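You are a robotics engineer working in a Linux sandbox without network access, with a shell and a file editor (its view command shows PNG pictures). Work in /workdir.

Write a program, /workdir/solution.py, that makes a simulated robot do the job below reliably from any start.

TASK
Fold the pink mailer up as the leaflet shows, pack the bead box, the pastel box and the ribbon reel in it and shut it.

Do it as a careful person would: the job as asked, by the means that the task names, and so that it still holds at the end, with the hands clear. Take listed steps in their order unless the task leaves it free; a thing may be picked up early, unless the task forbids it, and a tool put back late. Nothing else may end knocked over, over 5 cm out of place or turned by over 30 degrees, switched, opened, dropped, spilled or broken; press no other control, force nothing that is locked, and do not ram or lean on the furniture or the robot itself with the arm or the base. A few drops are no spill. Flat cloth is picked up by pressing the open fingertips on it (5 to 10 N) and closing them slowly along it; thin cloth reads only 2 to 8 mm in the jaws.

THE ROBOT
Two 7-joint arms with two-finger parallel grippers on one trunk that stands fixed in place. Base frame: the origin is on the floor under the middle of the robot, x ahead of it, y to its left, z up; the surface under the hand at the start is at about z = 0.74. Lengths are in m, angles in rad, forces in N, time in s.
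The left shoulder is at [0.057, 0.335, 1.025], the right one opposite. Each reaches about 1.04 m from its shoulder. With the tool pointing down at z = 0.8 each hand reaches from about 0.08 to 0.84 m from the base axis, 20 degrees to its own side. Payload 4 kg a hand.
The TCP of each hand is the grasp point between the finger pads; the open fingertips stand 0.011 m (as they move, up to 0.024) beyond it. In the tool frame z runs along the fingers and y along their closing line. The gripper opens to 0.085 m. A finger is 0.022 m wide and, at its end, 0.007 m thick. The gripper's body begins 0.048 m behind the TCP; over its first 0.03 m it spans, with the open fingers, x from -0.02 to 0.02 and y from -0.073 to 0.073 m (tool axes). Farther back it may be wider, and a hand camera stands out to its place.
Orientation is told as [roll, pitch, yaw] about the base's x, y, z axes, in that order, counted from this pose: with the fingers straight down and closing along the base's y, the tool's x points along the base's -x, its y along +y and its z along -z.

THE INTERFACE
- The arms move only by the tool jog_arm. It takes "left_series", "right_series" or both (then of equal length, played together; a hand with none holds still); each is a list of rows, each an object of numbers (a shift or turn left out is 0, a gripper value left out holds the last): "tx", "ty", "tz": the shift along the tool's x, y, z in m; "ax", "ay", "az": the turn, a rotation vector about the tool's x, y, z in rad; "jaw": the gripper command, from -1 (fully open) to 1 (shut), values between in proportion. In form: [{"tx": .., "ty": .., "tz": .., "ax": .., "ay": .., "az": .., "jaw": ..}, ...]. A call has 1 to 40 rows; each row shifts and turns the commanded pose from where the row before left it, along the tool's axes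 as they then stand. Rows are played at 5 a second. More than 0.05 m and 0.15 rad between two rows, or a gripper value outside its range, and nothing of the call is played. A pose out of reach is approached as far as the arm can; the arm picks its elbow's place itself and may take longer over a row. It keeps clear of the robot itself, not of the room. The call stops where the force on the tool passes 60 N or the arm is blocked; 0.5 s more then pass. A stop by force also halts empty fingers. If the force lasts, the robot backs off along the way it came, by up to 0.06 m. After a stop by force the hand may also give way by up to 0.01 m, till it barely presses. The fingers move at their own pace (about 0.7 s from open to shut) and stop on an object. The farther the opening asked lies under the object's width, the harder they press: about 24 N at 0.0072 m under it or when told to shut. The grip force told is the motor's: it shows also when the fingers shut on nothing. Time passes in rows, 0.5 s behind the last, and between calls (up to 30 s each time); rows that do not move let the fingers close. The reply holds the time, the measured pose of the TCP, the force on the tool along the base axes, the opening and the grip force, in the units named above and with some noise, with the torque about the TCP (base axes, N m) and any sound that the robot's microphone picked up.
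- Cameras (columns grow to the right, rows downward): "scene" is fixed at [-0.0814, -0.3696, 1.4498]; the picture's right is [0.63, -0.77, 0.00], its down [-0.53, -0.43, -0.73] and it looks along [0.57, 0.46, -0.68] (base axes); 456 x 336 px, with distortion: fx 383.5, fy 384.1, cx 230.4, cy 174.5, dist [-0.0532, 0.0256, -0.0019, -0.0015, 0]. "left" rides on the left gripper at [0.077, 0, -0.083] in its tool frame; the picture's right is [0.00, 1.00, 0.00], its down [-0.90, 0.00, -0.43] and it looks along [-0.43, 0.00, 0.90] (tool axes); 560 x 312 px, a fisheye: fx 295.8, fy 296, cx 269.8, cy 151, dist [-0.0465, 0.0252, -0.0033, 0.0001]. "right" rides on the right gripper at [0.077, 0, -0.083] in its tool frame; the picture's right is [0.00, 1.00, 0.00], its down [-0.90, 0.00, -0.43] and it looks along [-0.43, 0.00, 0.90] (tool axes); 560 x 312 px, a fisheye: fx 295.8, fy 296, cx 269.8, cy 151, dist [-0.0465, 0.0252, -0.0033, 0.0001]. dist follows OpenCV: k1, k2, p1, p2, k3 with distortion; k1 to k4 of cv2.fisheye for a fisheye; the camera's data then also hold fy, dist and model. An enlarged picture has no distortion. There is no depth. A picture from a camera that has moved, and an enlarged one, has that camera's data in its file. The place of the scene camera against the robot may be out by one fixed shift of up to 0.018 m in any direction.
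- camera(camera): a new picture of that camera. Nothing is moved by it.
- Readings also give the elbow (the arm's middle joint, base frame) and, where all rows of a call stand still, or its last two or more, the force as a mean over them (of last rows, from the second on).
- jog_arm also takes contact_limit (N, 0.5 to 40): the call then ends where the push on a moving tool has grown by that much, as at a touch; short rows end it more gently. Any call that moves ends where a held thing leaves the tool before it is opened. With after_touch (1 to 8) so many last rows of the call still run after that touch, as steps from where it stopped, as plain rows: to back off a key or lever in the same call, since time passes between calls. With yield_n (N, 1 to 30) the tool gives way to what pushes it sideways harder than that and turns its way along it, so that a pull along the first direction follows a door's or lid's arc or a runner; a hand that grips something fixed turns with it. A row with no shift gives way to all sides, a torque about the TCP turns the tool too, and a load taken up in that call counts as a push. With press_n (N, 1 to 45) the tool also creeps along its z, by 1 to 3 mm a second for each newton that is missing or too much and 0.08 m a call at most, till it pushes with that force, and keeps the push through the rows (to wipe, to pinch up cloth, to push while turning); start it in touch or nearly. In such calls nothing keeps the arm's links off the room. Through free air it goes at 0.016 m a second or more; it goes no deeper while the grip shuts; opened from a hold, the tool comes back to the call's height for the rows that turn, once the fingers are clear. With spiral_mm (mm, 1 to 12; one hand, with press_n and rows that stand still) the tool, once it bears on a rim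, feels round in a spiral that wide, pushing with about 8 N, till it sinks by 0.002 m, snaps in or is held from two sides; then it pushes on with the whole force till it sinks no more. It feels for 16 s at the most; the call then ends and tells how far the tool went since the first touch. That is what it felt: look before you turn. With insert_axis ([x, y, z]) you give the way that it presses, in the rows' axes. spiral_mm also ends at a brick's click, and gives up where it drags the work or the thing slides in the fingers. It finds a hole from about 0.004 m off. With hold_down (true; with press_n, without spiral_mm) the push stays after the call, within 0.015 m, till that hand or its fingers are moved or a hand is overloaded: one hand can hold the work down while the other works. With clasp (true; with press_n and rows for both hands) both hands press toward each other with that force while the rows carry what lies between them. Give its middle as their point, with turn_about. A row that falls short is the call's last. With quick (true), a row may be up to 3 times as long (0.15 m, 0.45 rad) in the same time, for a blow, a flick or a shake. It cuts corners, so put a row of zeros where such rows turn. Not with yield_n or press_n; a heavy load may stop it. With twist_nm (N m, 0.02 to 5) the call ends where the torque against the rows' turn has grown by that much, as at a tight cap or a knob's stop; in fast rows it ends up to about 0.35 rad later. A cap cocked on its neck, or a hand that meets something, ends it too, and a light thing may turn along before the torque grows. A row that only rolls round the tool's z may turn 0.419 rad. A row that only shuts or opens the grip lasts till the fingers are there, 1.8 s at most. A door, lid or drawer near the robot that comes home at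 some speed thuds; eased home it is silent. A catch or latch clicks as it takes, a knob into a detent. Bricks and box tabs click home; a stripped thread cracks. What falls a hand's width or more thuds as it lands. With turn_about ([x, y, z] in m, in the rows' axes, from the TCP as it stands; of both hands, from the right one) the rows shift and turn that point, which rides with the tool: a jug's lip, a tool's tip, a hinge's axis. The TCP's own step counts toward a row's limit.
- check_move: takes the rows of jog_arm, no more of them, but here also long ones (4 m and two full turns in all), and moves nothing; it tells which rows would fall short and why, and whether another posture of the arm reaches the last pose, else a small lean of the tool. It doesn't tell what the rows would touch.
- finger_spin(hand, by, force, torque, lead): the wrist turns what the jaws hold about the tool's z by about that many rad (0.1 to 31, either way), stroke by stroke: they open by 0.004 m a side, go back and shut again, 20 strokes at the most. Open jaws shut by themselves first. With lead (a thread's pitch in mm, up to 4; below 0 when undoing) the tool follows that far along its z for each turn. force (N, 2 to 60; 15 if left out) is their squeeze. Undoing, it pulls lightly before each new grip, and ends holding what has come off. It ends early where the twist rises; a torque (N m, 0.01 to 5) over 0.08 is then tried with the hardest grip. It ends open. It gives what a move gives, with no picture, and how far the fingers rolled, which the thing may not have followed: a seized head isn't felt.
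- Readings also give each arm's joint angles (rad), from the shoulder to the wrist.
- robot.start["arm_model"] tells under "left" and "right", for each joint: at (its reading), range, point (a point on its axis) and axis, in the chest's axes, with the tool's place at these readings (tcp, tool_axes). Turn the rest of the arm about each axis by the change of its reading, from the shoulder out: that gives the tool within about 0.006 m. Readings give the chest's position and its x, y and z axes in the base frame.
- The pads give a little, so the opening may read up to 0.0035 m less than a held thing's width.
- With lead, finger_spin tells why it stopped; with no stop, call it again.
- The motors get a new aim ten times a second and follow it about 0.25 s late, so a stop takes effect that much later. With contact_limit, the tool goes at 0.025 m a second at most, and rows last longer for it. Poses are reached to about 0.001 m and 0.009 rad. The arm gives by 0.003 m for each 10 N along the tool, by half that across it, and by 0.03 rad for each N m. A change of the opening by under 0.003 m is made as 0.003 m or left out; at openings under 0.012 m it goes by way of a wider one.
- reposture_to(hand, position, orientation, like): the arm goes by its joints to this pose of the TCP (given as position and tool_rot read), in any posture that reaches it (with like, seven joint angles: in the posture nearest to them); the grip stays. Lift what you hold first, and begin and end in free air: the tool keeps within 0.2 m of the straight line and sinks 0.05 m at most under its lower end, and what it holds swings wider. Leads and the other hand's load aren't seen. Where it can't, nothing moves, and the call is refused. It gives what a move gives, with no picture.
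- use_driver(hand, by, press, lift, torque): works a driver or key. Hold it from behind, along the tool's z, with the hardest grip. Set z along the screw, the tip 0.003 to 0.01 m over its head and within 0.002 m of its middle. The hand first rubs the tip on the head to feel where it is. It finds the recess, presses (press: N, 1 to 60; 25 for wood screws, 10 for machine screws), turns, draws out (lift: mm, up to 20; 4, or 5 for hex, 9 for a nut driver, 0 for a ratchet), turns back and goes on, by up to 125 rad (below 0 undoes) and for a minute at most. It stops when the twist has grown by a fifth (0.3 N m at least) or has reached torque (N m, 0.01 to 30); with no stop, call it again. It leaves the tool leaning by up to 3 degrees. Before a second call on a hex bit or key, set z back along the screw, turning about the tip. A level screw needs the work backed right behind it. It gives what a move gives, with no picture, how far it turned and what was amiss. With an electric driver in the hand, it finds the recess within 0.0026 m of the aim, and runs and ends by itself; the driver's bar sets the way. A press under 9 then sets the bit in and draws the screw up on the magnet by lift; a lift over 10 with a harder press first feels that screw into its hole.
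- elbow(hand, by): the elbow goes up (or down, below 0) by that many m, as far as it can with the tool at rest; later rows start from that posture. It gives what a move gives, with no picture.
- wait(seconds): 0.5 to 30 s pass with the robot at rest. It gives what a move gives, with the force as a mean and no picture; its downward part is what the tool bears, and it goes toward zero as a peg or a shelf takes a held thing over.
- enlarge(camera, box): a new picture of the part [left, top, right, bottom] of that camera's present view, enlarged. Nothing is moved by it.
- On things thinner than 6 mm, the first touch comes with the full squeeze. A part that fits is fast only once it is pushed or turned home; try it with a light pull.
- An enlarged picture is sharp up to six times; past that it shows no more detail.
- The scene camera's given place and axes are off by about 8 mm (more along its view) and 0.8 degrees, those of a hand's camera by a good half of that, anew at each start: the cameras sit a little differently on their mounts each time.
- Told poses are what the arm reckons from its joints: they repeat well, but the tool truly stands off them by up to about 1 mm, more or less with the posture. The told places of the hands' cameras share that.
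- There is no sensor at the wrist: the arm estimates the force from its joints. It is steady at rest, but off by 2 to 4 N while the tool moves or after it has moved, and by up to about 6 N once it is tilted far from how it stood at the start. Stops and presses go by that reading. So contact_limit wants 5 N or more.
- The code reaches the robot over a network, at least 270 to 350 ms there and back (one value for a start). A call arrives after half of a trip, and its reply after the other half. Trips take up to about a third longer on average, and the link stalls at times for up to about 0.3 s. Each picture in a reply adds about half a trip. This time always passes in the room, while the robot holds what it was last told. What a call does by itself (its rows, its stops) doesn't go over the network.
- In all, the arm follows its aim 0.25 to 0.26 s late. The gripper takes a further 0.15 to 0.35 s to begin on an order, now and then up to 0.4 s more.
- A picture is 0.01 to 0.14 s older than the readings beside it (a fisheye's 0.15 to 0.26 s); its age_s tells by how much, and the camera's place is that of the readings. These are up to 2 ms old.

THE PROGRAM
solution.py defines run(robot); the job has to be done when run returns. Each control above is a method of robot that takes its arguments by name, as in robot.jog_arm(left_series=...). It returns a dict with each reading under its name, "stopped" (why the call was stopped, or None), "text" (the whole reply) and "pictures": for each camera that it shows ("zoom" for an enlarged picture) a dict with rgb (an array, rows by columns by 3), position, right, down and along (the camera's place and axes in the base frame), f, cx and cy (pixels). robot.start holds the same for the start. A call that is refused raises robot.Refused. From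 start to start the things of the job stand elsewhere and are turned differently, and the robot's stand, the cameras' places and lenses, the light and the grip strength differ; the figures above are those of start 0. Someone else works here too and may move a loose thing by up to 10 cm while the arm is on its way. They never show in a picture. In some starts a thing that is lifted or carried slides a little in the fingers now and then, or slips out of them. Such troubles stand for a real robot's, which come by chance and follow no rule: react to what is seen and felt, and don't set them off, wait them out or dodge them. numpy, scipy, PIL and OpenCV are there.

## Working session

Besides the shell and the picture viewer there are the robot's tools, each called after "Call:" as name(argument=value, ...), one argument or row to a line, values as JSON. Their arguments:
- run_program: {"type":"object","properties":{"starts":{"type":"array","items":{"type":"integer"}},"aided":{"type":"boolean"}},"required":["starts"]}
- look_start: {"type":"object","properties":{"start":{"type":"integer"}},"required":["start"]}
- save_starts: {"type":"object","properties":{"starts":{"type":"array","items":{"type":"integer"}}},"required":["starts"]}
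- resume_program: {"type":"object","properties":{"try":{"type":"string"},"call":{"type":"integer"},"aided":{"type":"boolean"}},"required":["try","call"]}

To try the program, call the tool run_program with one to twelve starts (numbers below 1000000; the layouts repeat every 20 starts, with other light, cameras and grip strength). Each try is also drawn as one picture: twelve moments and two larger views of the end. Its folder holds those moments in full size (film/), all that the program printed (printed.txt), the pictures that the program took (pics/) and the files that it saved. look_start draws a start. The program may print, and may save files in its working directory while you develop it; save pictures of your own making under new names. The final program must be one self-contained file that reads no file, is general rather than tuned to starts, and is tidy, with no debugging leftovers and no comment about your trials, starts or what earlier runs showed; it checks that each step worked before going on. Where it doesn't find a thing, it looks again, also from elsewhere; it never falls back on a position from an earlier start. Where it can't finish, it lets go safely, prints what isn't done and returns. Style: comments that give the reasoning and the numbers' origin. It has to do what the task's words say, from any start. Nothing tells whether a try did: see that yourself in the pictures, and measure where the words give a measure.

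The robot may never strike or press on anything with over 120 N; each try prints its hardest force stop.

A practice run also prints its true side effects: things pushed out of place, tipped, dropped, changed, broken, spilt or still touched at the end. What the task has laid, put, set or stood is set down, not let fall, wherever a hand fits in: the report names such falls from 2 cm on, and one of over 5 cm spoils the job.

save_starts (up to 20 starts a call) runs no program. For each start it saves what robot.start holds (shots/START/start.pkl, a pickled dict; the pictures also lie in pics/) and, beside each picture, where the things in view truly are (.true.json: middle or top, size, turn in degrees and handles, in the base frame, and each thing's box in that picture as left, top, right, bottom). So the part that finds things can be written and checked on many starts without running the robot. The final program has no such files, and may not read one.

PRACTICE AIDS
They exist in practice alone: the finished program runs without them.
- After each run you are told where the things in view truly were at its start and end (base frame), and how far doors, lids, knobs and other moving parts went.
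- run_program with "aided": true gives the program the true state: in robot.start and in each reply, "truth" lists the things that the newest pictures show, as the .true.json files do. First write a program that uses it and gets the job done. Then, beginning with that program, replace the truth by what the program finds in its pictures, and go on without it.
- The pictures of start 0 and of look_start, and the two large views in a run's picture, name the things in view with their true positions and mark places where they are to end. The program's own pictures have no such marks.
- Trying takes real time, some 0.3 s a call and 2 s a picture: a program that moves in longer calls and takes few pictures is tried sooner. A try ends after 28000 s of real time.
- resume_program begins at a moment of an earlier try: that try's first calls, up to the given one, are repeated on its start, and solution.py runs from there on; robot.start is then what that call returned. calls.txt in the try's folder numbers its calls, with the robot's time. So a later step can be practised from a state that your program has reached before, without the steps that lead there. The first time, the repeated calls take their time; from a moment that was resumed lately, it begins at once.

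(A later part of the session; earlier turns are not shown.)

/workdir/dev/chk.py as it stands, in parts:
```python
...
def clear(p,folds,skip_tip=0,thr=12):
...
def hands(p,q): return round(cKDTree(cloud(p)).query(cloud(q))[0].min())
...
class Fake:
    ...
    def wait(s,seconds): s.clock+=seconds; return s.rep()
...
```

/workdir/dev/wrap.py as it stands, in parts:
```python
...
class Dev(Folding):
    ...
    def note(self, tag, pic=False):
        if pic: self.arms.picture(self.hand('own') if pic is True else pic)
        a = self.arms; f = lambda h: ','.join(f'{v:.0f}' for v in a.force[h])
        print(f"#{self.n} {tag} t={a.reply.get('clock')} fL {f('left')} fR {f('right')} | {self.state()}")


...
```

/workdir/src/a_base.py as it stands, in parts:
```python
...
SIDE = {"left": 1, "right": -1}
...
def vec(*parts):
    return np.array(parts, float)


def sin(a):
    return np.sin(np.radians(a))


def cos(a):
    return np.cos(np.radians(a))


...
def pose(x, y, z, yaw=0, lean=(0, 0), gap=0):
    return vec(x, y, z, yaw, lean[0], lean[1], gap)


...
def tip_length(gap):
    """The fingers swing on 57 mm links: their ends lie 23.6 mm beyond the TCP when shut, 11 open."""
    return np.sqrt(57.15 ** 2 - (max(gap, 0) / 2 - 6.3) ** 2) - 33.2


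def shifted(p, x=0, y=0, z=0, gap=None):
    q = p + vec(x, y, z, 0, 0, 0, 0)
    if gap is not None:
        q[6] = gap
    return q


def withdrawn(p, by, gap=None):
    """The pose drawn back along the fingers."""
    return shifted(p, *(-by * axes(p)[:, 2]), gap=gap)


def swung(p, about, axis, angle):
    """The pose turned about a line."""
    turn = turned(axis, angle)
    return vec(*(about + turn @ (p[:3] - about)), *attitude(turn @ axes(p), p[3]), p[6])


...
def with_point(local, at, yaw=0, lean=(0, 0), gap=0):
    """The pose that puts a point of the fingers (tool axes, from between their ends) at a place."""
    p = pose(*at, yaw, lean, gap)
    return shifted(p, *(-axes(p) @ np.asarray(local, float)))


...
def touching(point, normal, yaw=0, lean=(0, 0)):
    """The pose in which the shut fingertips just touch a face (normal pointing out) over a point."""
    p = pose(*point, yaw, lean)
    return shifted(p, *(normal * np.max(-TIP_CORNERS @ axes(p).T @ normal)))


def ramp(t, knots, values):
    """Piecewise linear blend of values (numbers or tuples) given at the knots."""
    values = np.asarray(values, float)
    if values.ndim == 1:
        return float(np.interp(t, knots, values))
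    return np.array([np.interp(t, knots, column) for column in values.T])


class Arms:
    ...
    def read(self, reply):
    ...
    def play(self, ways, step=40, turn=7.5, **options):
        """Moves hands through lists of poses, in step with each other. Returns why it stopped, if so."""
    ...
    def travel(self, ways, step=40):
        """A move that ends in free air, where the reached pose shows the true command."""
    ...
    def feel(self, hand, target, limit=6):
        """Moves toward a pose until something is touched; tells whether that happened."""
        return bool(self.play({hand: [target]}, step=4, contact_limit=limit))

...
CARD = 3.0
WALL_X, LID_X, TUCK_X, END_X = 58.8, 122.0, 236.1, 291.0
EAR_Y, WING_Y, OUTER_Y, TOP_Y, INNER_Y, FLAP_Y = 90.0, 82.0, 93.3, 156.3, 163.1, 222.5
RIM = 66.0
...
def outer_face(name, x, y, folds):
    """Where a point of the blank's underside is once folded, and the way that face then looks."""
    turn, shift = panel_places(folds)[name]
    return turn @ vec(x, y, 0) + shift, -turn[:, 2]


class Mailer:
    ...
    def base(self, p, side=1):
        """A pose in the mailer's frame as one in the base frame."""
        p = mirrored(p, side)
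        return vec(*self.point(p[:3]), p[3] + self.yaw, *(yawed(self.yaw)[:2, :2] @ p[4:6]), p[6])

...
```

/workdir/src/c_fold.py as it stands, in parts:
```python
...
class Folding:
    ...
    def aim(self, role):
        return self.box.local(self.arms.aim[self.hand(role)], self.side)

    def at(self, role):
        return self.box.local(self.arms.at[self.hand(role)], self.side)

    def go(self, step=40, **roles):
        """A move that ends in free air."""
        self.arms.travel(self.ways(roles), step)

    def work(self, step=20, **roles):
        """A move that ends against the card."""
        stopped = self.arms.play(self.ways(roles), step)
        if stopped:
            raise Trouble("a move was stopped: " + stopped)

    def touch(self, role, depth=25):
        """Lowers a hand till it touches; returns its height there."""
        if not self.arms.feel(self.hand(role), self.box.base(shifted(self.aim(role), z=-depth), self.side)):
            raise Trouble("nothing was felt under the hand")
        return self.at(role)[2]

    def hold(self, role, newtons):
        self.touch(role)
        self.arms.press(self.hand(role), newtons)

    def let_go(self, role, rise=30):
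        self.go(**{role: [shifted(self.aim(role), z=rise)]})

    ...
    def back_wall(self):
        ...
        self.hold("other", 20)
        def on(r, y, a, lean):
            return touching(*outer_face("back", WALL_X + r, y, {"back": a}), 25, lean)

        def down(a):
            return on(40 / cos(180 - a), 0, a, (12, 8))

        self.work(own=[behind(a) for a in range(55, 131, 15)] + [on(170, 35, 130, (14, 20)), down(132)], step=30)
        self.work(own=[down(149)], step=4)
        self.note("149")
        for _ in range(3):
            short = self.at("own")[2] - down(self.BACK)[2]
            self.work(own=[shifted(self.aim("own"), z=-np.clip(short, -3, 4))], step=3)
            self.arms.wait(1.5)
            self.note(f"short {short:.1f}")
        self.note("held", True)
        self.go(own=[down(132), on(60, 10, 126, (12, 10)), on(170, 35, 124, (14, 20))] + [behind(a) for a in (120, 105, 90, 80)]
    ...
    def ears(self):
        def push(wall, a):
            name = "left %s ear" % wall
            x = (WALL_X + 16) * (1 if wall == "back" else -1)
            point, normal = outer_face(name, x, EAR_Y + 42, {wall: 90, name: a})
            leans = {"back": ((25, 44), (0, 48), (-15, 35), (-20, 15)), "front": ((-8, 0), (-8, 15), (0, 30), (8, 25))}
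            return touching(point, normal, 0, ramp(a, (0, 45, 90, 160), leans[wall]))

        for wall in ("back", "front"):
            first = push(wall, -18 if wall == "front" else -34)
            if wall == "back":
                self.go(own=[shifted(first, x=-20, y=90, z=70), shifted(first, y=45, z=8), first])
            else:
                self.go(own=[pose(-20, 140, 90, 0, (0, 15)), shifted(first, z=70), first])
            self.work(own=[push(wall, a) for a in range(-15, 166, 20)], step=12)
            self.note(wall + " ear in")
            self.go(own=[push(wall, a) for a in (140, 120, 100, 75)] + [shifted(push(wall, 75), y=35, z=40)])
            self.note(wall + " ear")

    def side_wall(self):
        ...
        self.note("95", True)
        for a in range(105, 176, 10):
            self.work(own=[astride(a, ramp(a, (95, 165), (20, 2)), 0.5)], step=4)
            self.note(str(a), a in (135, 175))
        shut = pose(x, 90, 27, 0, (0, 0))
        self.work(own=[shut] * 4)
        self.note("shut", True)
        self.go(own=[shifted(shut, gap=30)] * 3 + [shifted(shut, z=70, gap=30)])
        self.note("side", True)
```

```bash
cd /workdir; head -32 runs/026_start11/printed.txt; echo; head -32 runs/026_start31/printed.txt
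```

```text
#0 start t=0.0 fL 0,0,0 fR 0,0,0 | M 406,41,0 y8 t0 | 
#8 squared t=18.6 fL 1,2,2 fR 1,2,2 | M 416,0,1 y0 t0 | 
#14 lift 1 t=33.0 fL -12,2,3 fR 1,-3,27 | M 421,1,0 y0 t0 | FW32
#16 lift 2 t=38.0 fL -4,1,2 fR 1,-3,27 | M 421,1,1 y0 t1 | FW43
#18 held t=49.8 fL -7,2,4 fR 1,-3,27 | M 421,2,0 y0 t0 | FW138 LFE-6 RFE-6
#21 front t=54.2 fL -0,1,2 fR 0,-0,2 | M 421,2,1 y0 t0 | FW82 RFE-6
#24 pinched t=60.6 fL 0,1,3 fR -1,-2,3 | M 421,1,1 y0 t0 | FW90
   STOP stopped in row 5 (right hand): the held thing left the tool; the commanded pose is now the measured one
#26 lifted t=63.5 fL 0,0,3 fR 0,0,-0 | M 424,0,0 y0 t0 | FW82
#27 under t=65.5 fL -0,2,2 fR 0,0,-0 | M 424,0,0 y0 t0 | FW82
#28 lowered t=67.7 fL -0,1,2 fR -4,-6,35 | M 424,0,1 y0 t0 | FW80
#30 released t=73.4 fL 0,2,1 fR 0,-1,1 | M 421,-1,1 y0 t0 | FW65
#33 held t=77.9 fL 0,2,1 fR -3,-5,20 | M 421,0,0 y0 t0 | FW65
#34 100 t=81.1 fL 2,0,2 fR -2,-5,20 | M 421,0,0 y0 t0 | FW65
#42 149 t=97.4 fL 0,1,3 fR -4,-0,21 | M 421,0,0 y0 t0 | FW65
#44 short -0.5 t=100.7 fL 0,1,2 fR -4,-0,21 | M 421,0,0 y0 t0 | FW65
#46 short 0.5 t=104.0 fL -0,0,3 fR -4,-0,21 | M 421,0,0 y0 t0 | FW65
#48 short -0.1 t=107.2 fL 0,0,3 fR -4,0,21 | M 421,0,0 y0 t0 | FW65
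#49 held t=None fL 0,0,3 fR -4,0,21 | M 421,0,0 y0 t0 | FW65
#52 back wall t=114.8 fL 2,0,2 fR -1,-1,1 | M 421,0,1 y0 t0 | FW65
#56 carried t=122.3 fL 1,1,2 fR -3,0,9 | M 448,3,0 y0 t0 | FW91
#58 back ear in t=129.4 fL 1,-0,2 fR -3,1,9 | M 449,4,1 y0 t0 | FW90
#59 back ear t=131.7 fL -1,0,2 fR -3,0,8 | M 449,4,1 y0 t0 | FW90
#61 front ear in t=138.9 fL 1,-1,5 fR -1,-1,6 | M 451,3,1 y0 t0 | FW90 LFE166
#62 front ear t=140.9 fL 2,1,2 fR -1,-1,6 | M 451,3,1 y0 t0 | FW90 LFE85
#63 left ears t=142.8 fL 1,1,2 fR 0,1,0 | M 451,3,1 y0 t0 | FW82 LFE85
#68 back ear in t=157.6 fL -0,-1,3 fR 1,0,0 | M 451,3,1 y0 t0 | FW90 LFE85
#69 back ear t=160.6 fL 0,0,4 fR -0,-0,1 | M 451,3,1 y0 t0 | FW90 LFE85
#71 front ear in t=168.6 fL -0,0,3 fR -1,-1,1 | M 451,3,1 y0 t0 | FW90 LFE85 RFE164
#72 front ear t=170.6 fL 0,-0,2 fR -0,2,0 | M 451,2,1 y0 t0 | FW90 LFE85 RFE85
#74 rolled t=174.2 fL 2,0,2 fR -2,-1,3 | M 452,7,27 y0 t15 | FW89 LBE8 LFE85 LOW14 RFE85
#76 under t=176.9 fL 1,2,2 fR -1,1,2 | M 452,3,1 y0 t0 | FW87 LBE8 LFE85 RFE85 RIW7 ROW18 RWT8

#0 start t=0.0 fL 0,0,0 fR 0,0,0 | M 406,41,0 y8 t0 | 
#8 squared t=19.7 fL -1,1,0 fR 0,-1,-0 | M 416,0,1 y0 t0 | 
#14 lift 1 t=34.9 fL -12,2,3 fR 3,-2,27 | M 422,2,0 y0 t0 | FW34
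#16 lift 2 t=40.0 fL -5,1,-2 fR 3,-2,28 | M 422,2,2 y0 t1 | FW43
#18 held t=51.9 fL -8,0,3 fR 3,-2,28 | M 422,2,0 y0 t0 | FW138 LFE-7 RFE-7
#21 front t=57.8 fL -2,2,0 fR 0,-1,1 | M 422,2,1 y0 t0 | FW82 RFE-7
#24 pinched t=65.3 fL -1,2,-0 fR -2,-1,0 | M 423,1,1 y0 t0 | FW90
#25 lifted t=67.7 fL -2,2,-0 fR -0,0,1 | M 420,-7,109 y0 t30 | FW73
#26 under t=70.5 fL 0,3,1 fR -1,-0,1 | M 420,-8,109 y-1 t30 | FW74
#27 lowered t=72.8 fL -0,3,-1 fR -1,0,2 | M 422,1,11 y0 t10 | BW3 FW100 LID2
#29 released t=79.0 fL -1,2,-1 fR -0,0,1 | M 421,0,11 y0 t10 | BW2 FW81 LID2
#32 held t=84.0 fL -2,1,-2 fR -0,-2,18 | M 423,0,0 y-1 t0 | BW13 FW81 LID10
#33 100 t=87.2 fL 1,-1,1 fR 0,-2,18 | M 423,0,0 y-1 t0 | BW93 FW81 LID10
#41 149 t=103.6 fL 2,2,12 fR -2,-3,21 | M 422,0,0 y-1 t0 | BW140 FW81 LBE-6 LID2 RBE-7
#43 short 3.2 t=107.3 fL 0,0,11 fR -2,-3,20 | M 422,0,0 y-1 t0 | BW146 FW81 LBE-20 LID2 RBE-20
#45 short -1.5 t=110.7 fL 0,-0,8 fR -2,-3,21 | M 422,0,0 y-1 t0 | BW146 FW81 LBE-22 LID2 RBE-22
#47 short -1.5 t=114.1 fL 1,1,6 fR -2,-3,21 | M 422,0,0 y-1 t0 | BW145 FW81 LBE-22 LID2 RBE-22
#48 held t=None fL 1,1,6 fR -2,-3,21 | M 422,0,0 y-1 t0 | BW145 FW81 LBE-22 LID2 RBE-22
#51 back wall t=122.1 fL 0,1,0 fR 0,-1,-0 | M 422,0,1 y-1 t0 | BW85 FW81 LBE-9 RBE-9
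#55 carried t=130.1 fL -1,1,0 fR -3,0,3 | M 450,0,1 y0 t0 | BW82 FW90 LBE-9 RBE-9
#57 back ear in t=137.4 fL -2,3,-0 fR -1,-1,2 | M 452,-1,1 y0 t0 | BW77 FW90 LBE156 RBE-9
#58 back ear t=139.7 fL -1,2,0 fR -1,0,4 | M 451,-1,1 y0 t0 | BW77 FW90 LBE80 RBE-9
#60 front ear in t=147.0 fL 1,1,-1 fR -0,-2,3 | M 450,-1,1 y0 t0 | BW77 FW90 LBE80 LFE163 RBE-9
#61 front ear t=149.2 fL -2,0,-1 fR -1,0,4 | M 451,0,1 y0 t0 | BW77 FW90 LBE80 LFE84 RBE-9
#62 left ears t=151.4 fL -1,1,0 fR -1,-1,-1 | M 451,-1,0 y0 t0 | BW77 FW82 LBE80 LFE84 RBE-9
#67 back ear in t=166.8 fL -1,1,-1 fR -1,-1,0 | M 452,0,1 y0 t0 | BW78 FW90 LBE80 LFE84 RBE157
#68 back ear t=169.1 fL -1,2,-0 fR -1,-0,-0 | M 452,-1,1 y0 t0 | BW77 FW90 LBE80 LFE84 RBE81
#70 front ear in t=176.4 fL -1,1,1 fR 1,-2,1 | M 452,-1,1 y0 t0 | BW78 FW90 LBE80 LFE84 RBE81 RFE164
#71 front ear t=178.5 fL -2,1,-1 fR -1,-0,-1 | M 452,-1,1 y0 t0 | BW78 FW90 LBE80 LFE84 RBE81 RFE85
#73 rolled t=182.2 fL -2,2,0 fR -1,0,1 | M 452,4,25 y0 t15 | BW77 FW87 LBE80 LFE84 LOW14 RBE81 RFE84
#75 under t=185.1 fL -0,2,1 fR -0,-2,2 | M 452,0,1 y0 t0 | BW77 FW87 LBE80 LFE84 RBE81 RFE84 RIW7 ROW17 RWT8
#77 up t=None fL 0,1,-0 fR -1,-2,0 | M 453,0,1 y0 t0 | BW77 FW87 LBE80 LFE84 RBE88 RFE89 RIW5 ROW84 RWT6
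```

View /workdir/runs/026_start11/film.png

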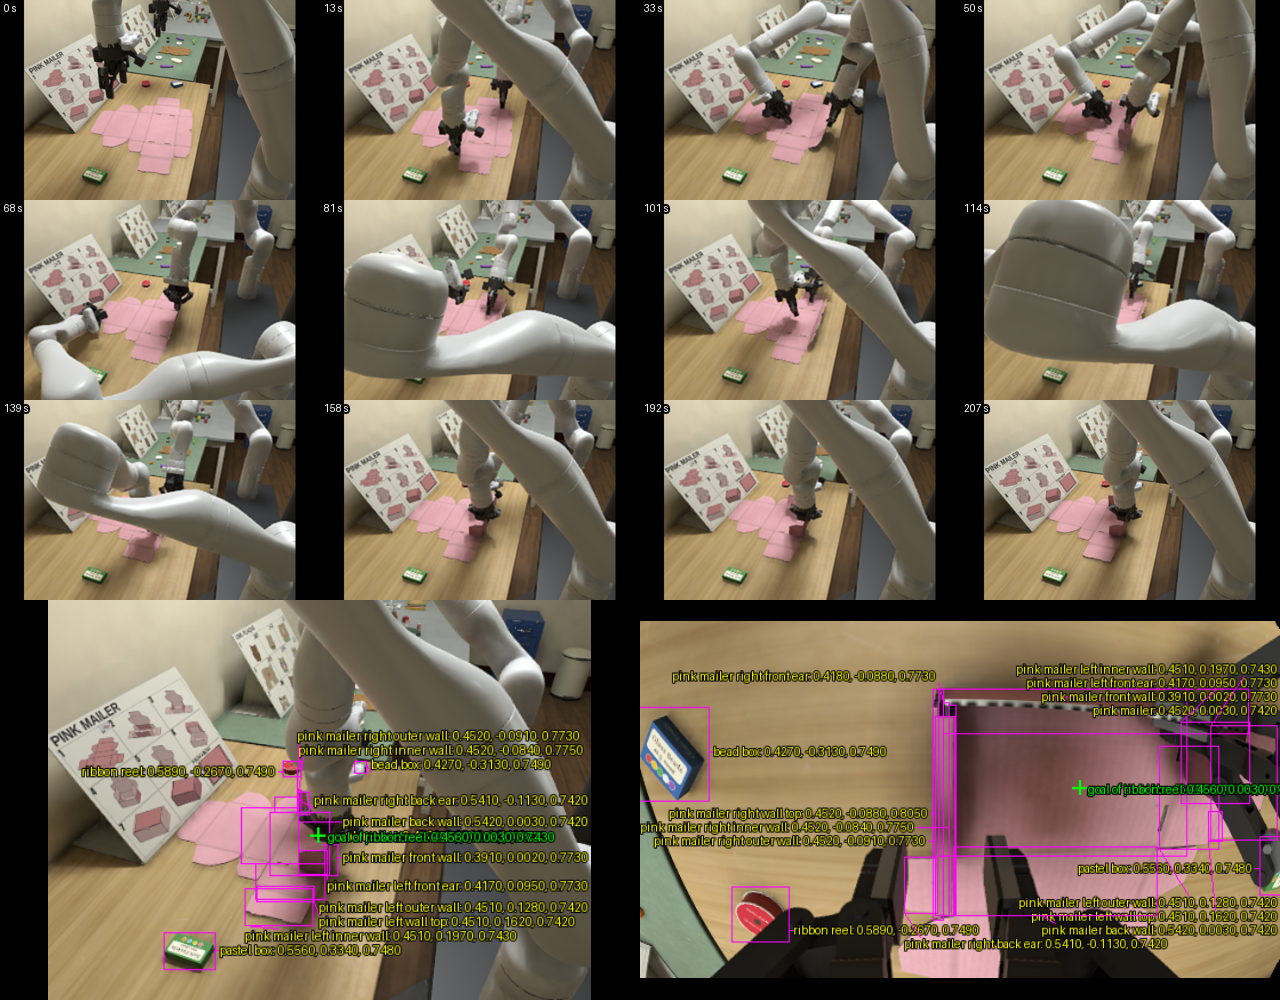

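```bash
cd /workdir; grep -n -i -E "sound|click|heard|micro" runs/026_start11/log.txt | head; grep -A1 -E "^(23|24|25|26|93|94|95) " runs/026_start11/log.txt | cut -c1-620; echo; grep -E "^(4[89]|5[0-9]) " runs/026_start31/log.txt | sed -E 's/^([0-9]+ t=[^ ]+).*\| M/\1 M/'; tail -5 runs/026_start31/calls.txt | cut -c1-200
```

```text
23 t=59.0 L aim [669. 159. 788.  25.   0.  70.   0.] off [ 0.9  0.7 -0.1  0.  -0.2  0.1  0. ] f [0.6 1.4 2.9] q [-0.6  1.6 -1.2  1.   0.1  1.1  2.9] | R aim [357. -28. 782. -90.   0.   0.  45.] off [-0.2 -0.1  0.3 -0.   0.2 -0.  -0.4] f [ 0.1 -0.3  0.7] q [ 0.6  0.6 -0.3  1.9  0.3  0.7  0.5] | M 421,2,1 y0 t0 | FW82
      
24 t=60.6 L aim [669.3 159.3 788.   25.   -0.1  70.1   0. ] off [ 0.1  0.6  0.   0.1 -0.1 -0.2  0. ] f [0.4 0.8 2.7] q [-0.6  1.6 -1.2  1.   0.1  1.1  2.9] | R aim [362.2 -28.  782.  -90.    0.    0.    0. ] off [-0.1  0.4  0.7 -0.1  0.1 -0.1  2.9] f [-1.2 -1.7  3.4] q [ 0.6  0.6 -0.3  1.9  0.3  0.7  0.5] | M 421,1,1 y0 t0 | FW90
      
25 t=62.3 L aim [669.3 159.3 788.   25.   -0.1  70.1   0. ] off [ 0.1  0.6 -0.1  0.1 -0.2 -0.1  0. ] f [0.4 0.5 2.8] q [-0.6  1.6 -1.2  1.   0.1  1.1  2.9] | R aim [362.2 -46.  859.  -90.    0.  -15.    0. ] off [ 1.1  2.  -3.5  0.1 -0.3  1.5  0. ] f [0.9 0.6 1.2] q [ 0.2  0.5 -0.6  2.   0.1  0.6  0.8] | M 424,0,0 y0 t0 | FW82
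      stopped in row 5 (right hand): the held thing left the tool; the commanded pose is now the measured one
26 t=63.5 L aim [669.3 159.3 788.   25.   -0.1  70.1   0. ] off [ 0.2  0.4 -0.   0.1 -0.2 -0.1  0. ] f [0.4 0.4 2.7] q [-0.6  1.6 -1.2  1.   0.1  1.1  2.9] | R aim [362.2 -57.9 890.4 -90.    0.  -25.    0. ] off [ 0.2 -0.3 -0.5  0.  -0.4  0.1  0. ] f [ 0.1  0.4 -0.2] q [-0.2  0.4 -0.8  2.1 -0.1  0.5  1.1] | M 424,0,0 y0 t0 | FW82
      
--
93 t=203.6 L aim [390.   33.  781.9  89.3  -2.8  25.    0. ] off [ 0.2  0.4 -0.  -0.   0.1  0.   2.9] f [0.8 0.9 1.6] q [-0.   0.7 -0.7  2.2  0.3  0.1  0.8] | R aim [443. -87. 767.   0.   0.   0.   0.] off [-0.2 -0.6  1.8 -0.1  0.2  0.2  9.4] f [-1.   1.4  3.9] q [ 0.   0.9 -0.9  1.8  0.9  0.9  1.8] | M 452,3,1 y0 t0 | FW87 LBE8 LFE85 RFE90 RIW110 ROW90 RWT70
      
94 t=None L aim [390.   33.  781.9  89.3  -2.8  25.    0. ] off [ 0.2  0.4 -0.  -0.   0.1  0.   2.9] f [0.8 0.9 1.6] q 0 | R aim [443. -87. 767.   0.   0.   0.   0.] off [-0.2 -0.6  1.8 -0.1  0.2  0.2  9.4] f [-1.   1.4  3.9] q 0 | M 452,3,1 y0 t0 | FW87 LBE8 LFE85 RFE90 RIW110 ROW90 RWT71
      taken
95 t=206.6 L aim [390.   33.  781.9  89.3  -2.8  25.    0. ] off [ 0.1  0.3 -0.   0.1 -0.1  0.   2.9] f [-0.1  1.4  2.2] q [-0.   0.7 -0.7  2.2  0.3  0.1  0.8] | R aim [443. -87. 837.   0.   0.   0.  30.] off [-0.  -0.1 -0.1 -0.1  0.1  0.1 -0.1] f [0.5 1.3 1. ] q [-0.   0.8 -1.   1.7  0.8  1.1  1.9] | M 452,3,1 y0 t0 | FW87 LBE8 LFE85 RFE90 RIW100 ROW90 RWT80
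      

48 t=None M 422,0,0 y-1 t0 | BW145 FW81 LBE-22 LID2 RBE-22
49 t=120.0 M 422,0,0 y-1 t0 | BW85 FW81 LBE-9 LID2 RBE-9
50 t=121.1 M 422,0,1 y-1 t0 | BW85 FW81 LBE-9 RBE-9
51 t=122.1 M 422,0,1 y-1 t0 | BW85 FW81 LBE-9 RBE-9
52 t=124.5 M 422,0,1 y-1 t0 | BW85 FW81 LBE-9 RBE-9
53 t=127.2 M 422,0,1 y-1 t0 | BW85 FW81 LBE-9 RBE-9
54 t=128.8 M 423,-1,0 y-1 t0 | BW83 FW90 LBE-9 RBE-9
55 t=130.1 M 450,0,1 y0 t0 | BW82 FW90 LBE-9 RBE-9
56 t=132.5 M 451,-1,0 y0 t0 | BW81 FW90 LBE-9 RBE-9
57 t=137.4 M 452,-1,1 y0 t0 | BW77 FW90 LBE156 RBE-9
58 t=139.7 M 451,-1,1 y0 t0 | BW77 FW90 LBE80 RBE-9
59 t=142.3 M 451,-1,0 y0 t0 | BW77 FW90 LBE80 RBE-9
91 211.1 s camera
92 213.0 s jog_arm
93 213.4 s camera
94 215.8 s jog_arm
95 216.3 s camera
```

```bash
cd /workdir
python3 - <<'E'
s=open('src/c_fold.py').read()
s=s.replace('''        self.note("side", True)
''','''        self.note("side", True)
        self.go(own=[shifted(shut, z=50)] * 3)
        self.arms.feel(self.hand("own"), self.box.base(shifted(shut, z=25), self.side), 15)
        self.note("pressed")
        self.let_go("own", 60)
        self.note("side", True)

    def put_in(self, place, yaw, width, target, lean):
        """Takes a thing across its width and sets it down in the box."""
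        hand = self.hand("own")
        table = self.box.table
        lean_xy = lambda a: lean * vec(cos(a), sin(a))
        low = 2.5 + 11 * abs(sin(lean))
        ahead = -8 * np.tan(np.radians(lean))
        grip = pose(place[0] + ahead * cos(yaw), place[1] + ahead * sin(yaw), table + low, yaw, lean_xy(yaw), width)
        wide = min(width + 24, 85)
        opened = withdrawn(grip, tip_length(width) - tip_length(wide), wide)
        held = shifted(grip, gap=width - 9)
        self.arms.travel({hand: [shifted(opened, z=130), shifted(opened, z=40), opened]})
        self.arms.play({hand: [held] * 3})
        self.note("gripped %.1f" % self.arms.at[hand][6])
        down = pose(target[0] + ahead, target[1], CARD + low, 0, (lean, 0), width - 9)
        self.arms.travel({hand: [shifted(held, z=110)]})
        self.go(own=[shifted(down, x=-12, y=60, z=105), shifted(down, x=-8, z=90), shifted(down, z=40), shifted(down, z=7)])
        self.touch("own", 14)
        self.note("set down")
        loose = shifted(self.at("own"), z=1.5, gap=width + 7)
        self.go(own=[loose] * 3 + [shifted(loose, z=26)])

    def nudge(self, x, start, end):
        def finger(y, z):
            return pose(x, y, z, 0, (-18, 0))

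        self.go(own=[finger(start, 34)] * 2 + [finger(start, 10)])
        self.work(step=6, own=[finger(end, 10)])
        self.go(own=[finger(end - 4 * np.sign(end - start), 12), finger(0, 40)])

    def leave_box(self):
        self.go(own=[shifted(self.aim("own"), x=-15, z=80), pose(-20, 170, 150, 0, (0, 15), 60)])

    def tuck(self):
        crease = vec(WALL_X, 0, CARD / 2 + TUCK_X - WALL_X)
        grip = pose(WALL_X, 55, crease[2] + 27, 90, (0, 85))

        def rolled(a):
            return swung(pose(*grip[:3], 90, (0, 90)), crease, (0, -1, 0), a)

        wide = shifted(rolled(0), x=8, gap=70)
        self.go(own=[pose(20, 200, 220, 60, (0, 45), 70), shifted(wide, y=60), wide])
        self.work(own=[shifted(wide, gap=0)] * 4 + [rolled(0)])
        self.note("tuck gripped %.1f" % self.at("own")[6])
        self.work(own=[rolled(a) for a in range(10, 111, 10)])
        self.note("tuck rolled")
        self.work(own=[rolled(a) for a in range(100, 54, -15)])
        opened = shifted(rolled(55), gap=40)
        self.go(own=[opened] * 3 + [shifted(opened, y=110)])
        self.note("tuck")

    def wing(self):
        def push(a):
            point, normal = outer_face("left wing", LID_X + 40, WING_Y + 35, {"back": 90, "left wing": a})
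            return touching(point, normal, 0, ramp(a, (0, 45, 90, 165), ((18, 62), (0, 62), (-15, 60), (-24, 56))))

        first = push(-35)
        self.go(own=[shifted(first, x=-30, y=100, z=30), shifted(first, y=50, z=10), first])
        self.work(own=[push(a) for a in range(-15, 166, 20)] + [push(self.WING)], step=12)
        self.arms.wait(3)
        self.note("wing in")
        self.go(own=[push(a) for a in (145, 125, 105, 80)] + [shifted(push(80), y=60, z=20)])
        self.note("wing")

    def shut_lid(self):
        y = 25

        def face(name, along, opening, tuck=0):
            return outer_face(name, TUCK_X + along, y, {"back": 90, "lid": 90 - opening, "tuck": tuck})

        def push(opening):
            return touching(*face("lid", -25, opening), 90, (ramp(opening, (35, 90), (15, 42)), 0))

        def vee(opening, tuck, gap=50):
            front = face("tuck", 25, opening, tuck)[0]
            along = optimize.brentq(lambda s: np.linalg.norm(face("lid", -s, opening)[0] - front) - gap, 0, 110)
            rear = face("lid", -along, opening)[0]
            return pose(*(front + rear) / 2, 90, (np.degrees(np.arctan2(front[2] - rear[2], rear[0] - front[0])), 0), gap)

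        def last(opening):
            return with_point((0, -40, 0), face("lid", -52, opening)[0], 90, (8, 0), 80)

        holder = pose(0, -98, RIM + 12, 0, (0, -13))
        self.go(other=[shifted(holder, y=-20, z=70), holder],
                own=[pose(80, 190, 220, 70, (25, 25)), shifted(push(100), y=110, z=20), push(100)])
        self.hold("other", 10)
        self.note("holding")
        self.work(own=[push(a) for a in range(90, 35, -9)], step=12)
        self.note("lid 36", True)
        self.go(own=[push(50), push(62), push(72), shifted(push(72), x=10, z=25)])
        self.note("lid free")
        self.go(own=[withdrawn(vee(66, 50), 25)] * 2)
        self.work(own=[vee(a, t) for a, t in ((66, 50), (55, 62), (46, 78), (40, 95), (35, 110))], step=10)
        self.note("vee 35", True)
        self.work(own=[vee(a, 110) for a in (29, 23, 18)], step=5)
        self.note("vee 18", True)
        self.work(own=[last(18)] * 3 + [last(a) for a in (12, 6, 0, -2)], step=5)
        self.note("down", True)
        self.arms.wait(6)
        self.let_go("own", 60)
        self.note("let go", True)
        self.let_go("other", 80)
        self.arms.wait(5)
        self.note("end", True)
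''')
s=s.replace("self.work(own=[down(149)], step=4)","self.work(own=[down(self.BACK)], step=4)").replace('-18 if wall == "front" else -34','-18 if wall == "front" else -48').replace("range(-15, 166, 20)], step=12)\n            self.note(wall","range(-15, 166, 20)], step=12)\n            self.note(wall")
open('src/c_fold.py','w').write(s)
E
cat > dev/t1.py <<'E'
import sys; sys.path.insert(0,'/workdir/dev')
from chk import *
F0={'front':90,'back':90,**{f'{s} {p}':90 for s in SIDE for p in('front ear','back ear','outer','top','inner')}}
crease = vec(WALL_X, 0, CARD / 2 + TUCK_X - WALL_X)
rolled=lambda a: swung(pose(WALL_X,55,crease[2]+27,90,(0,90)),crease,(0,-1,0),a)
PINCH = pose(-WALL_X, -30, 42, -90, (0, -25))
for a in (0,30,60,90,110): print('tuck',a,rolled(a),clear(rolled(a),{**F0,'tuck':a}),hands(rolled(a),PINCH))
def push(a):
    point, normal = outer_face("left wing", LID_X + 40, WING_Y + 35, {"back": 90, "left wing": a})
    return touching(point, normal, 0, ramp(a, (0, 45, 90, 165), ((18, 62), (0, 62), (-15, 60), (-24, 56))))
for a in (-35,0,25,45,70,90,120,145,165,172): print('wing',a,push(a),clear(push(a),{**F0,'tuck':58,'left wing':a}),hands(push(a),PINCH))
y=25
def face(name, along, opening, tuck=0): return outer_face(name, TUCK_X + along, y, {"back": 90, "lid": 90 - opening, "tuck": tuck})
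def push(opening): return touching(*face("lid", -25, opening), 90, (ramp(opening, (35, 90), (15, 42)), 0))
def vee(opening, tuck, gap=50):
    front = face("tuck", 25, opening, tuck)[0]
    along = optimize.brentq(lambda s: np.linalg.norm(face("lid", -s, opening)[0] - front) - gap, 0, 110)
    rear = face("lid", -along, opening)[0]
    return pose(*(front + rear) / 2, 90, (np.degrees(np.arctan2(front[2] - rear[2], rear[0] - front[0])), 0), gap)
def last(opening): return with_point((0, -40, 0), face("lid", -52, opening)[0], 90, (8, 0), 80)
holder = pose(0, -98, RIM, 0, (0, -13))
G=lambda o,t:{**F0,'lid':90-o,'tuck':t,'left wing':92,'right wing':92}
for o in (100,90,63,36): print('push',o,push(o),clear(push(o),G(o,55)),hands(push(o),holder), 'H',clear(holder,G(o,55)))
for o,t in ((66, 50), (55, 62), (46, 78), (40, 95), (35, 110),(29,110),(18,110)): print('vee',o,vee(o,t),clear(vee(o,t),G(o,t)),hands(vee(o,t),holder), face('tuck',55,o,t)[0])
for o in (18,6,0): print('last',o,last(o),clear(last(o),G(o,92)),hands(last(o),holder),'H',clear(holder,G(o,92)))
for n,p in dict(bead=pose(27.6,20,9,0,(-18,0),49),reel=pose(29.6,-19,9,0,(-18,0),57),pastel=pose(-26,0,5.5,0,(0,0),77),nudge=pose(25,12,10,0,(-18,0))).items(): print(n,clear(p,F0,thr=15))
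E
python3 dev/t1.py
```

```text
tuck 0 [ 58.8  55.  205.8  90.   -0.   90.    0. ] {'tuck': (-1, 0), 'z': 150} 101
tuck 30 [ 45.3  55.  202.2  60.   -0.   90.    0. ] {'tuck': (-1, 20), 'z': 144} 88
tuck 60 [ 35.4  55.  192.3  30.   -0.   90.    0. ] {'tuck': (-1, 0), 'z': 129} 77
tuck 90 [ 31.8  55.  178.8   0.   -0.   90.    0. ] {'tuck': (-1, 0), 'left wing': (6, 72), 'z': 116} 75
tuck 110 [ 33.4  55.  169.6 -20.   -0.   90.    0. ] {'lid': (9, 6), 'tuck': (-1, 0), 'left wing': (-1, 74), 'z': 96} 75
wing -35 [ 93.3 100.6 104.7   0.   18.   62.    0. ] {'left wing': (-1, 17), 'z': 84} 166
wing 0 [ 71.9 117.  104.7   0.   18.   62.    0. ] {'left wing': (0, 0), 'z': 84} 161
wing 25 [ 54.9 118.8 104.7   0.    8.   62.    0. ] {'left wing': (0, 0), 'z': 88} 150
wing 45 [ 42.3 115.  104.7   0.    0.   62.    0. ] {'left wing': (0, 0), 'z': 91} 139
wing 70 [ 29.1 102.7 104.7   0.   -8.3  60.9   0. ] {'left wing': (0, 0), 'z': 90} 123
wing 90 [ 23.8  88.4 104.7   0.  -15.   60.    0. ] {'left wing': (0, 0), 'z': 89} 111
wing 120 [ 24.5  71.4 104.7   0.  -18.6  58.4   0. ] {'left wing': (0, 0), 'z': 90} 92
wing 145 [ 30.5  59.1 104.7   0.  -21.6  57.1   0. ] {'left wing': (0, 0), 'z': 91} 79
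wing 165 [ 39.1  51.  104.7   0.  -24.   56.    0. ] {'lid': (7, 0), 'left wing': (0, 0), 'z': 91} 72
wing 172 [ 42.1  49.  104.7   0.  -24.   56.    0. ] {'lid': (4, 0), 'tuck': (10, 77), 'left wing': (0, 0), 'z': 91} 71
push 100 [ 83.3  25.  150.9  90.   42.    0.    0. ] {'lid': (0, 6), 'tuck': (8, 17), 'z': 166} 93 H {'right wing': (-1, 62), 'right outer': (2, 0), 'right top': (1, 0), 'right inner': (4, 0), 'z': 94}
push 90 [ 65.9  25.  153.8  90.   42.    0.    0. ] {'lid': (0, 6), 'tuck': (9, 11), 'z': 169} 83 H {'right wing': (-1, 62), 'right outer': (2, 0), 'right top': (1, 0), 'right inner': (4, 0), 'z': 94}
push 63 [ 23.2  25.  146.6  90.   28.7   0.    0. ] {'lid': (0, 0), 'tuck': (11, 8), 'z': 169} 44 H {'lid': (-1, 89), 'tuck': (-1, 95), 'right wing': (-1, 72), 'right outer': (2, 0), 'right top': (1, 0), 'right inner': (4, 0), 'z': 94}
push 36 [-11.   25.  120.3  90.   15.5   0.    0. ] {'lid': (0, 0), 'tuck': (12, 6), 'z': 148} 14 H {'lid': (-1, 47), 'right wing': (0, 44), 'right outer': (2, 0), 'right top': (1, 0), 'right inner': (4, 0), 'z': 94}
vee 66 [  7.1  25.  160.3  90.   42.8   0.   50. ] {'lid': (0, 0), 'tuck': (0, 0), 'z': 158} 48 [-40.1  25.  185.5]
vee 55 [ -9.5  25.  145.   90.   27.8   0.   50. ] {'lid': (0, 0), 'tuck': (0, 0), 'z': 156} 25 [-61.4  25.  153. ]
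vee 46 [-18.3  25.  128.3  90.   15.1   0.   50. ] {'lid': (0, 0), 'tuck': (0, 0), 'z': 149} 13 [-67.9  25.  118.9]
vee 40 [-19.4  25.  115.   90.    7.9   0.   50. ] {'lid': (0, 0), 'tuck': (0, 0), 'z': 142} 13 [-61.4  25.   93.8]
vee 35 [-17.7  25.  104.5  90.    4.3   0.   50. ] {'lid': (0, 0), 'tuck': (0, 0), 'z': 134} 13 [-50.3  25.   77.4]
vee 29 [-21.4  25.   96.3  90.   -1.7   0.   50. ] {'lid': (0, 0), 'tuck': (0, 0), 'z': 127} 13 [-51.1  25.   65.9]
vee 18 [-26.   25.   80.4  90.  -12.7   0.   50. ] {'front': (9, 0), 'lid': (0, 0), 'tuck': (0, 0), 'z': 103} 17 [-49.3  25.   44.9]
last 18 [-39.4  25.   90.9  90.    8.    0.   80. ] {'lid': (0, 0), 'z': 115} 10 H {'lid': (6, 8), 'right wing': (4, 6), 'right outer': (2, 0), 'right top': (1, 0), 'right inner': (4, 0), 'z': 94}
last 6 [-42.4  25.   78.2  90.    8.    0.   80. ] {'lid': (0, 0), 'z': 103} 1 H {'lid': (5, 6), 'right wing': (4, 6), 'right outer': (2, 0), 'right top': (1, 0), 'right inner': (4, 0), 'z': 94}
last 0 [-42.9  25.   71.8  90.    8.    0.   80. ] {'lid': (-1, 0), 'z': 96} 1 H {'lid': (9, 0), 'right wing': (8, 0), 'right outer': (2, 0), 'right top': (1, 0), 'right inner': (4, 0), 'z': 94}
bead {'floor': (3, 0), 'lid': (9, 105), 'left back ear': (14, 53), 'left outer': (11, 68), 'left top': (6, 68), 'left inner': (5, 65), 'z': 36}
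reel {'floor': (3, 0), 'lid': (7, 104), 'right front ear': (14, 50), 'right back ear': (12, 53), 'right outer': (10, 68), 'right top': (4, 68), 'right inner': (3, 65), 'z': 36}
pastel {'floor': (2, 0), 'front': (12, 62), 'z': 38}
nudge {'floor': (4, 0), 'lid': (12, 108), 'z': 37}
```

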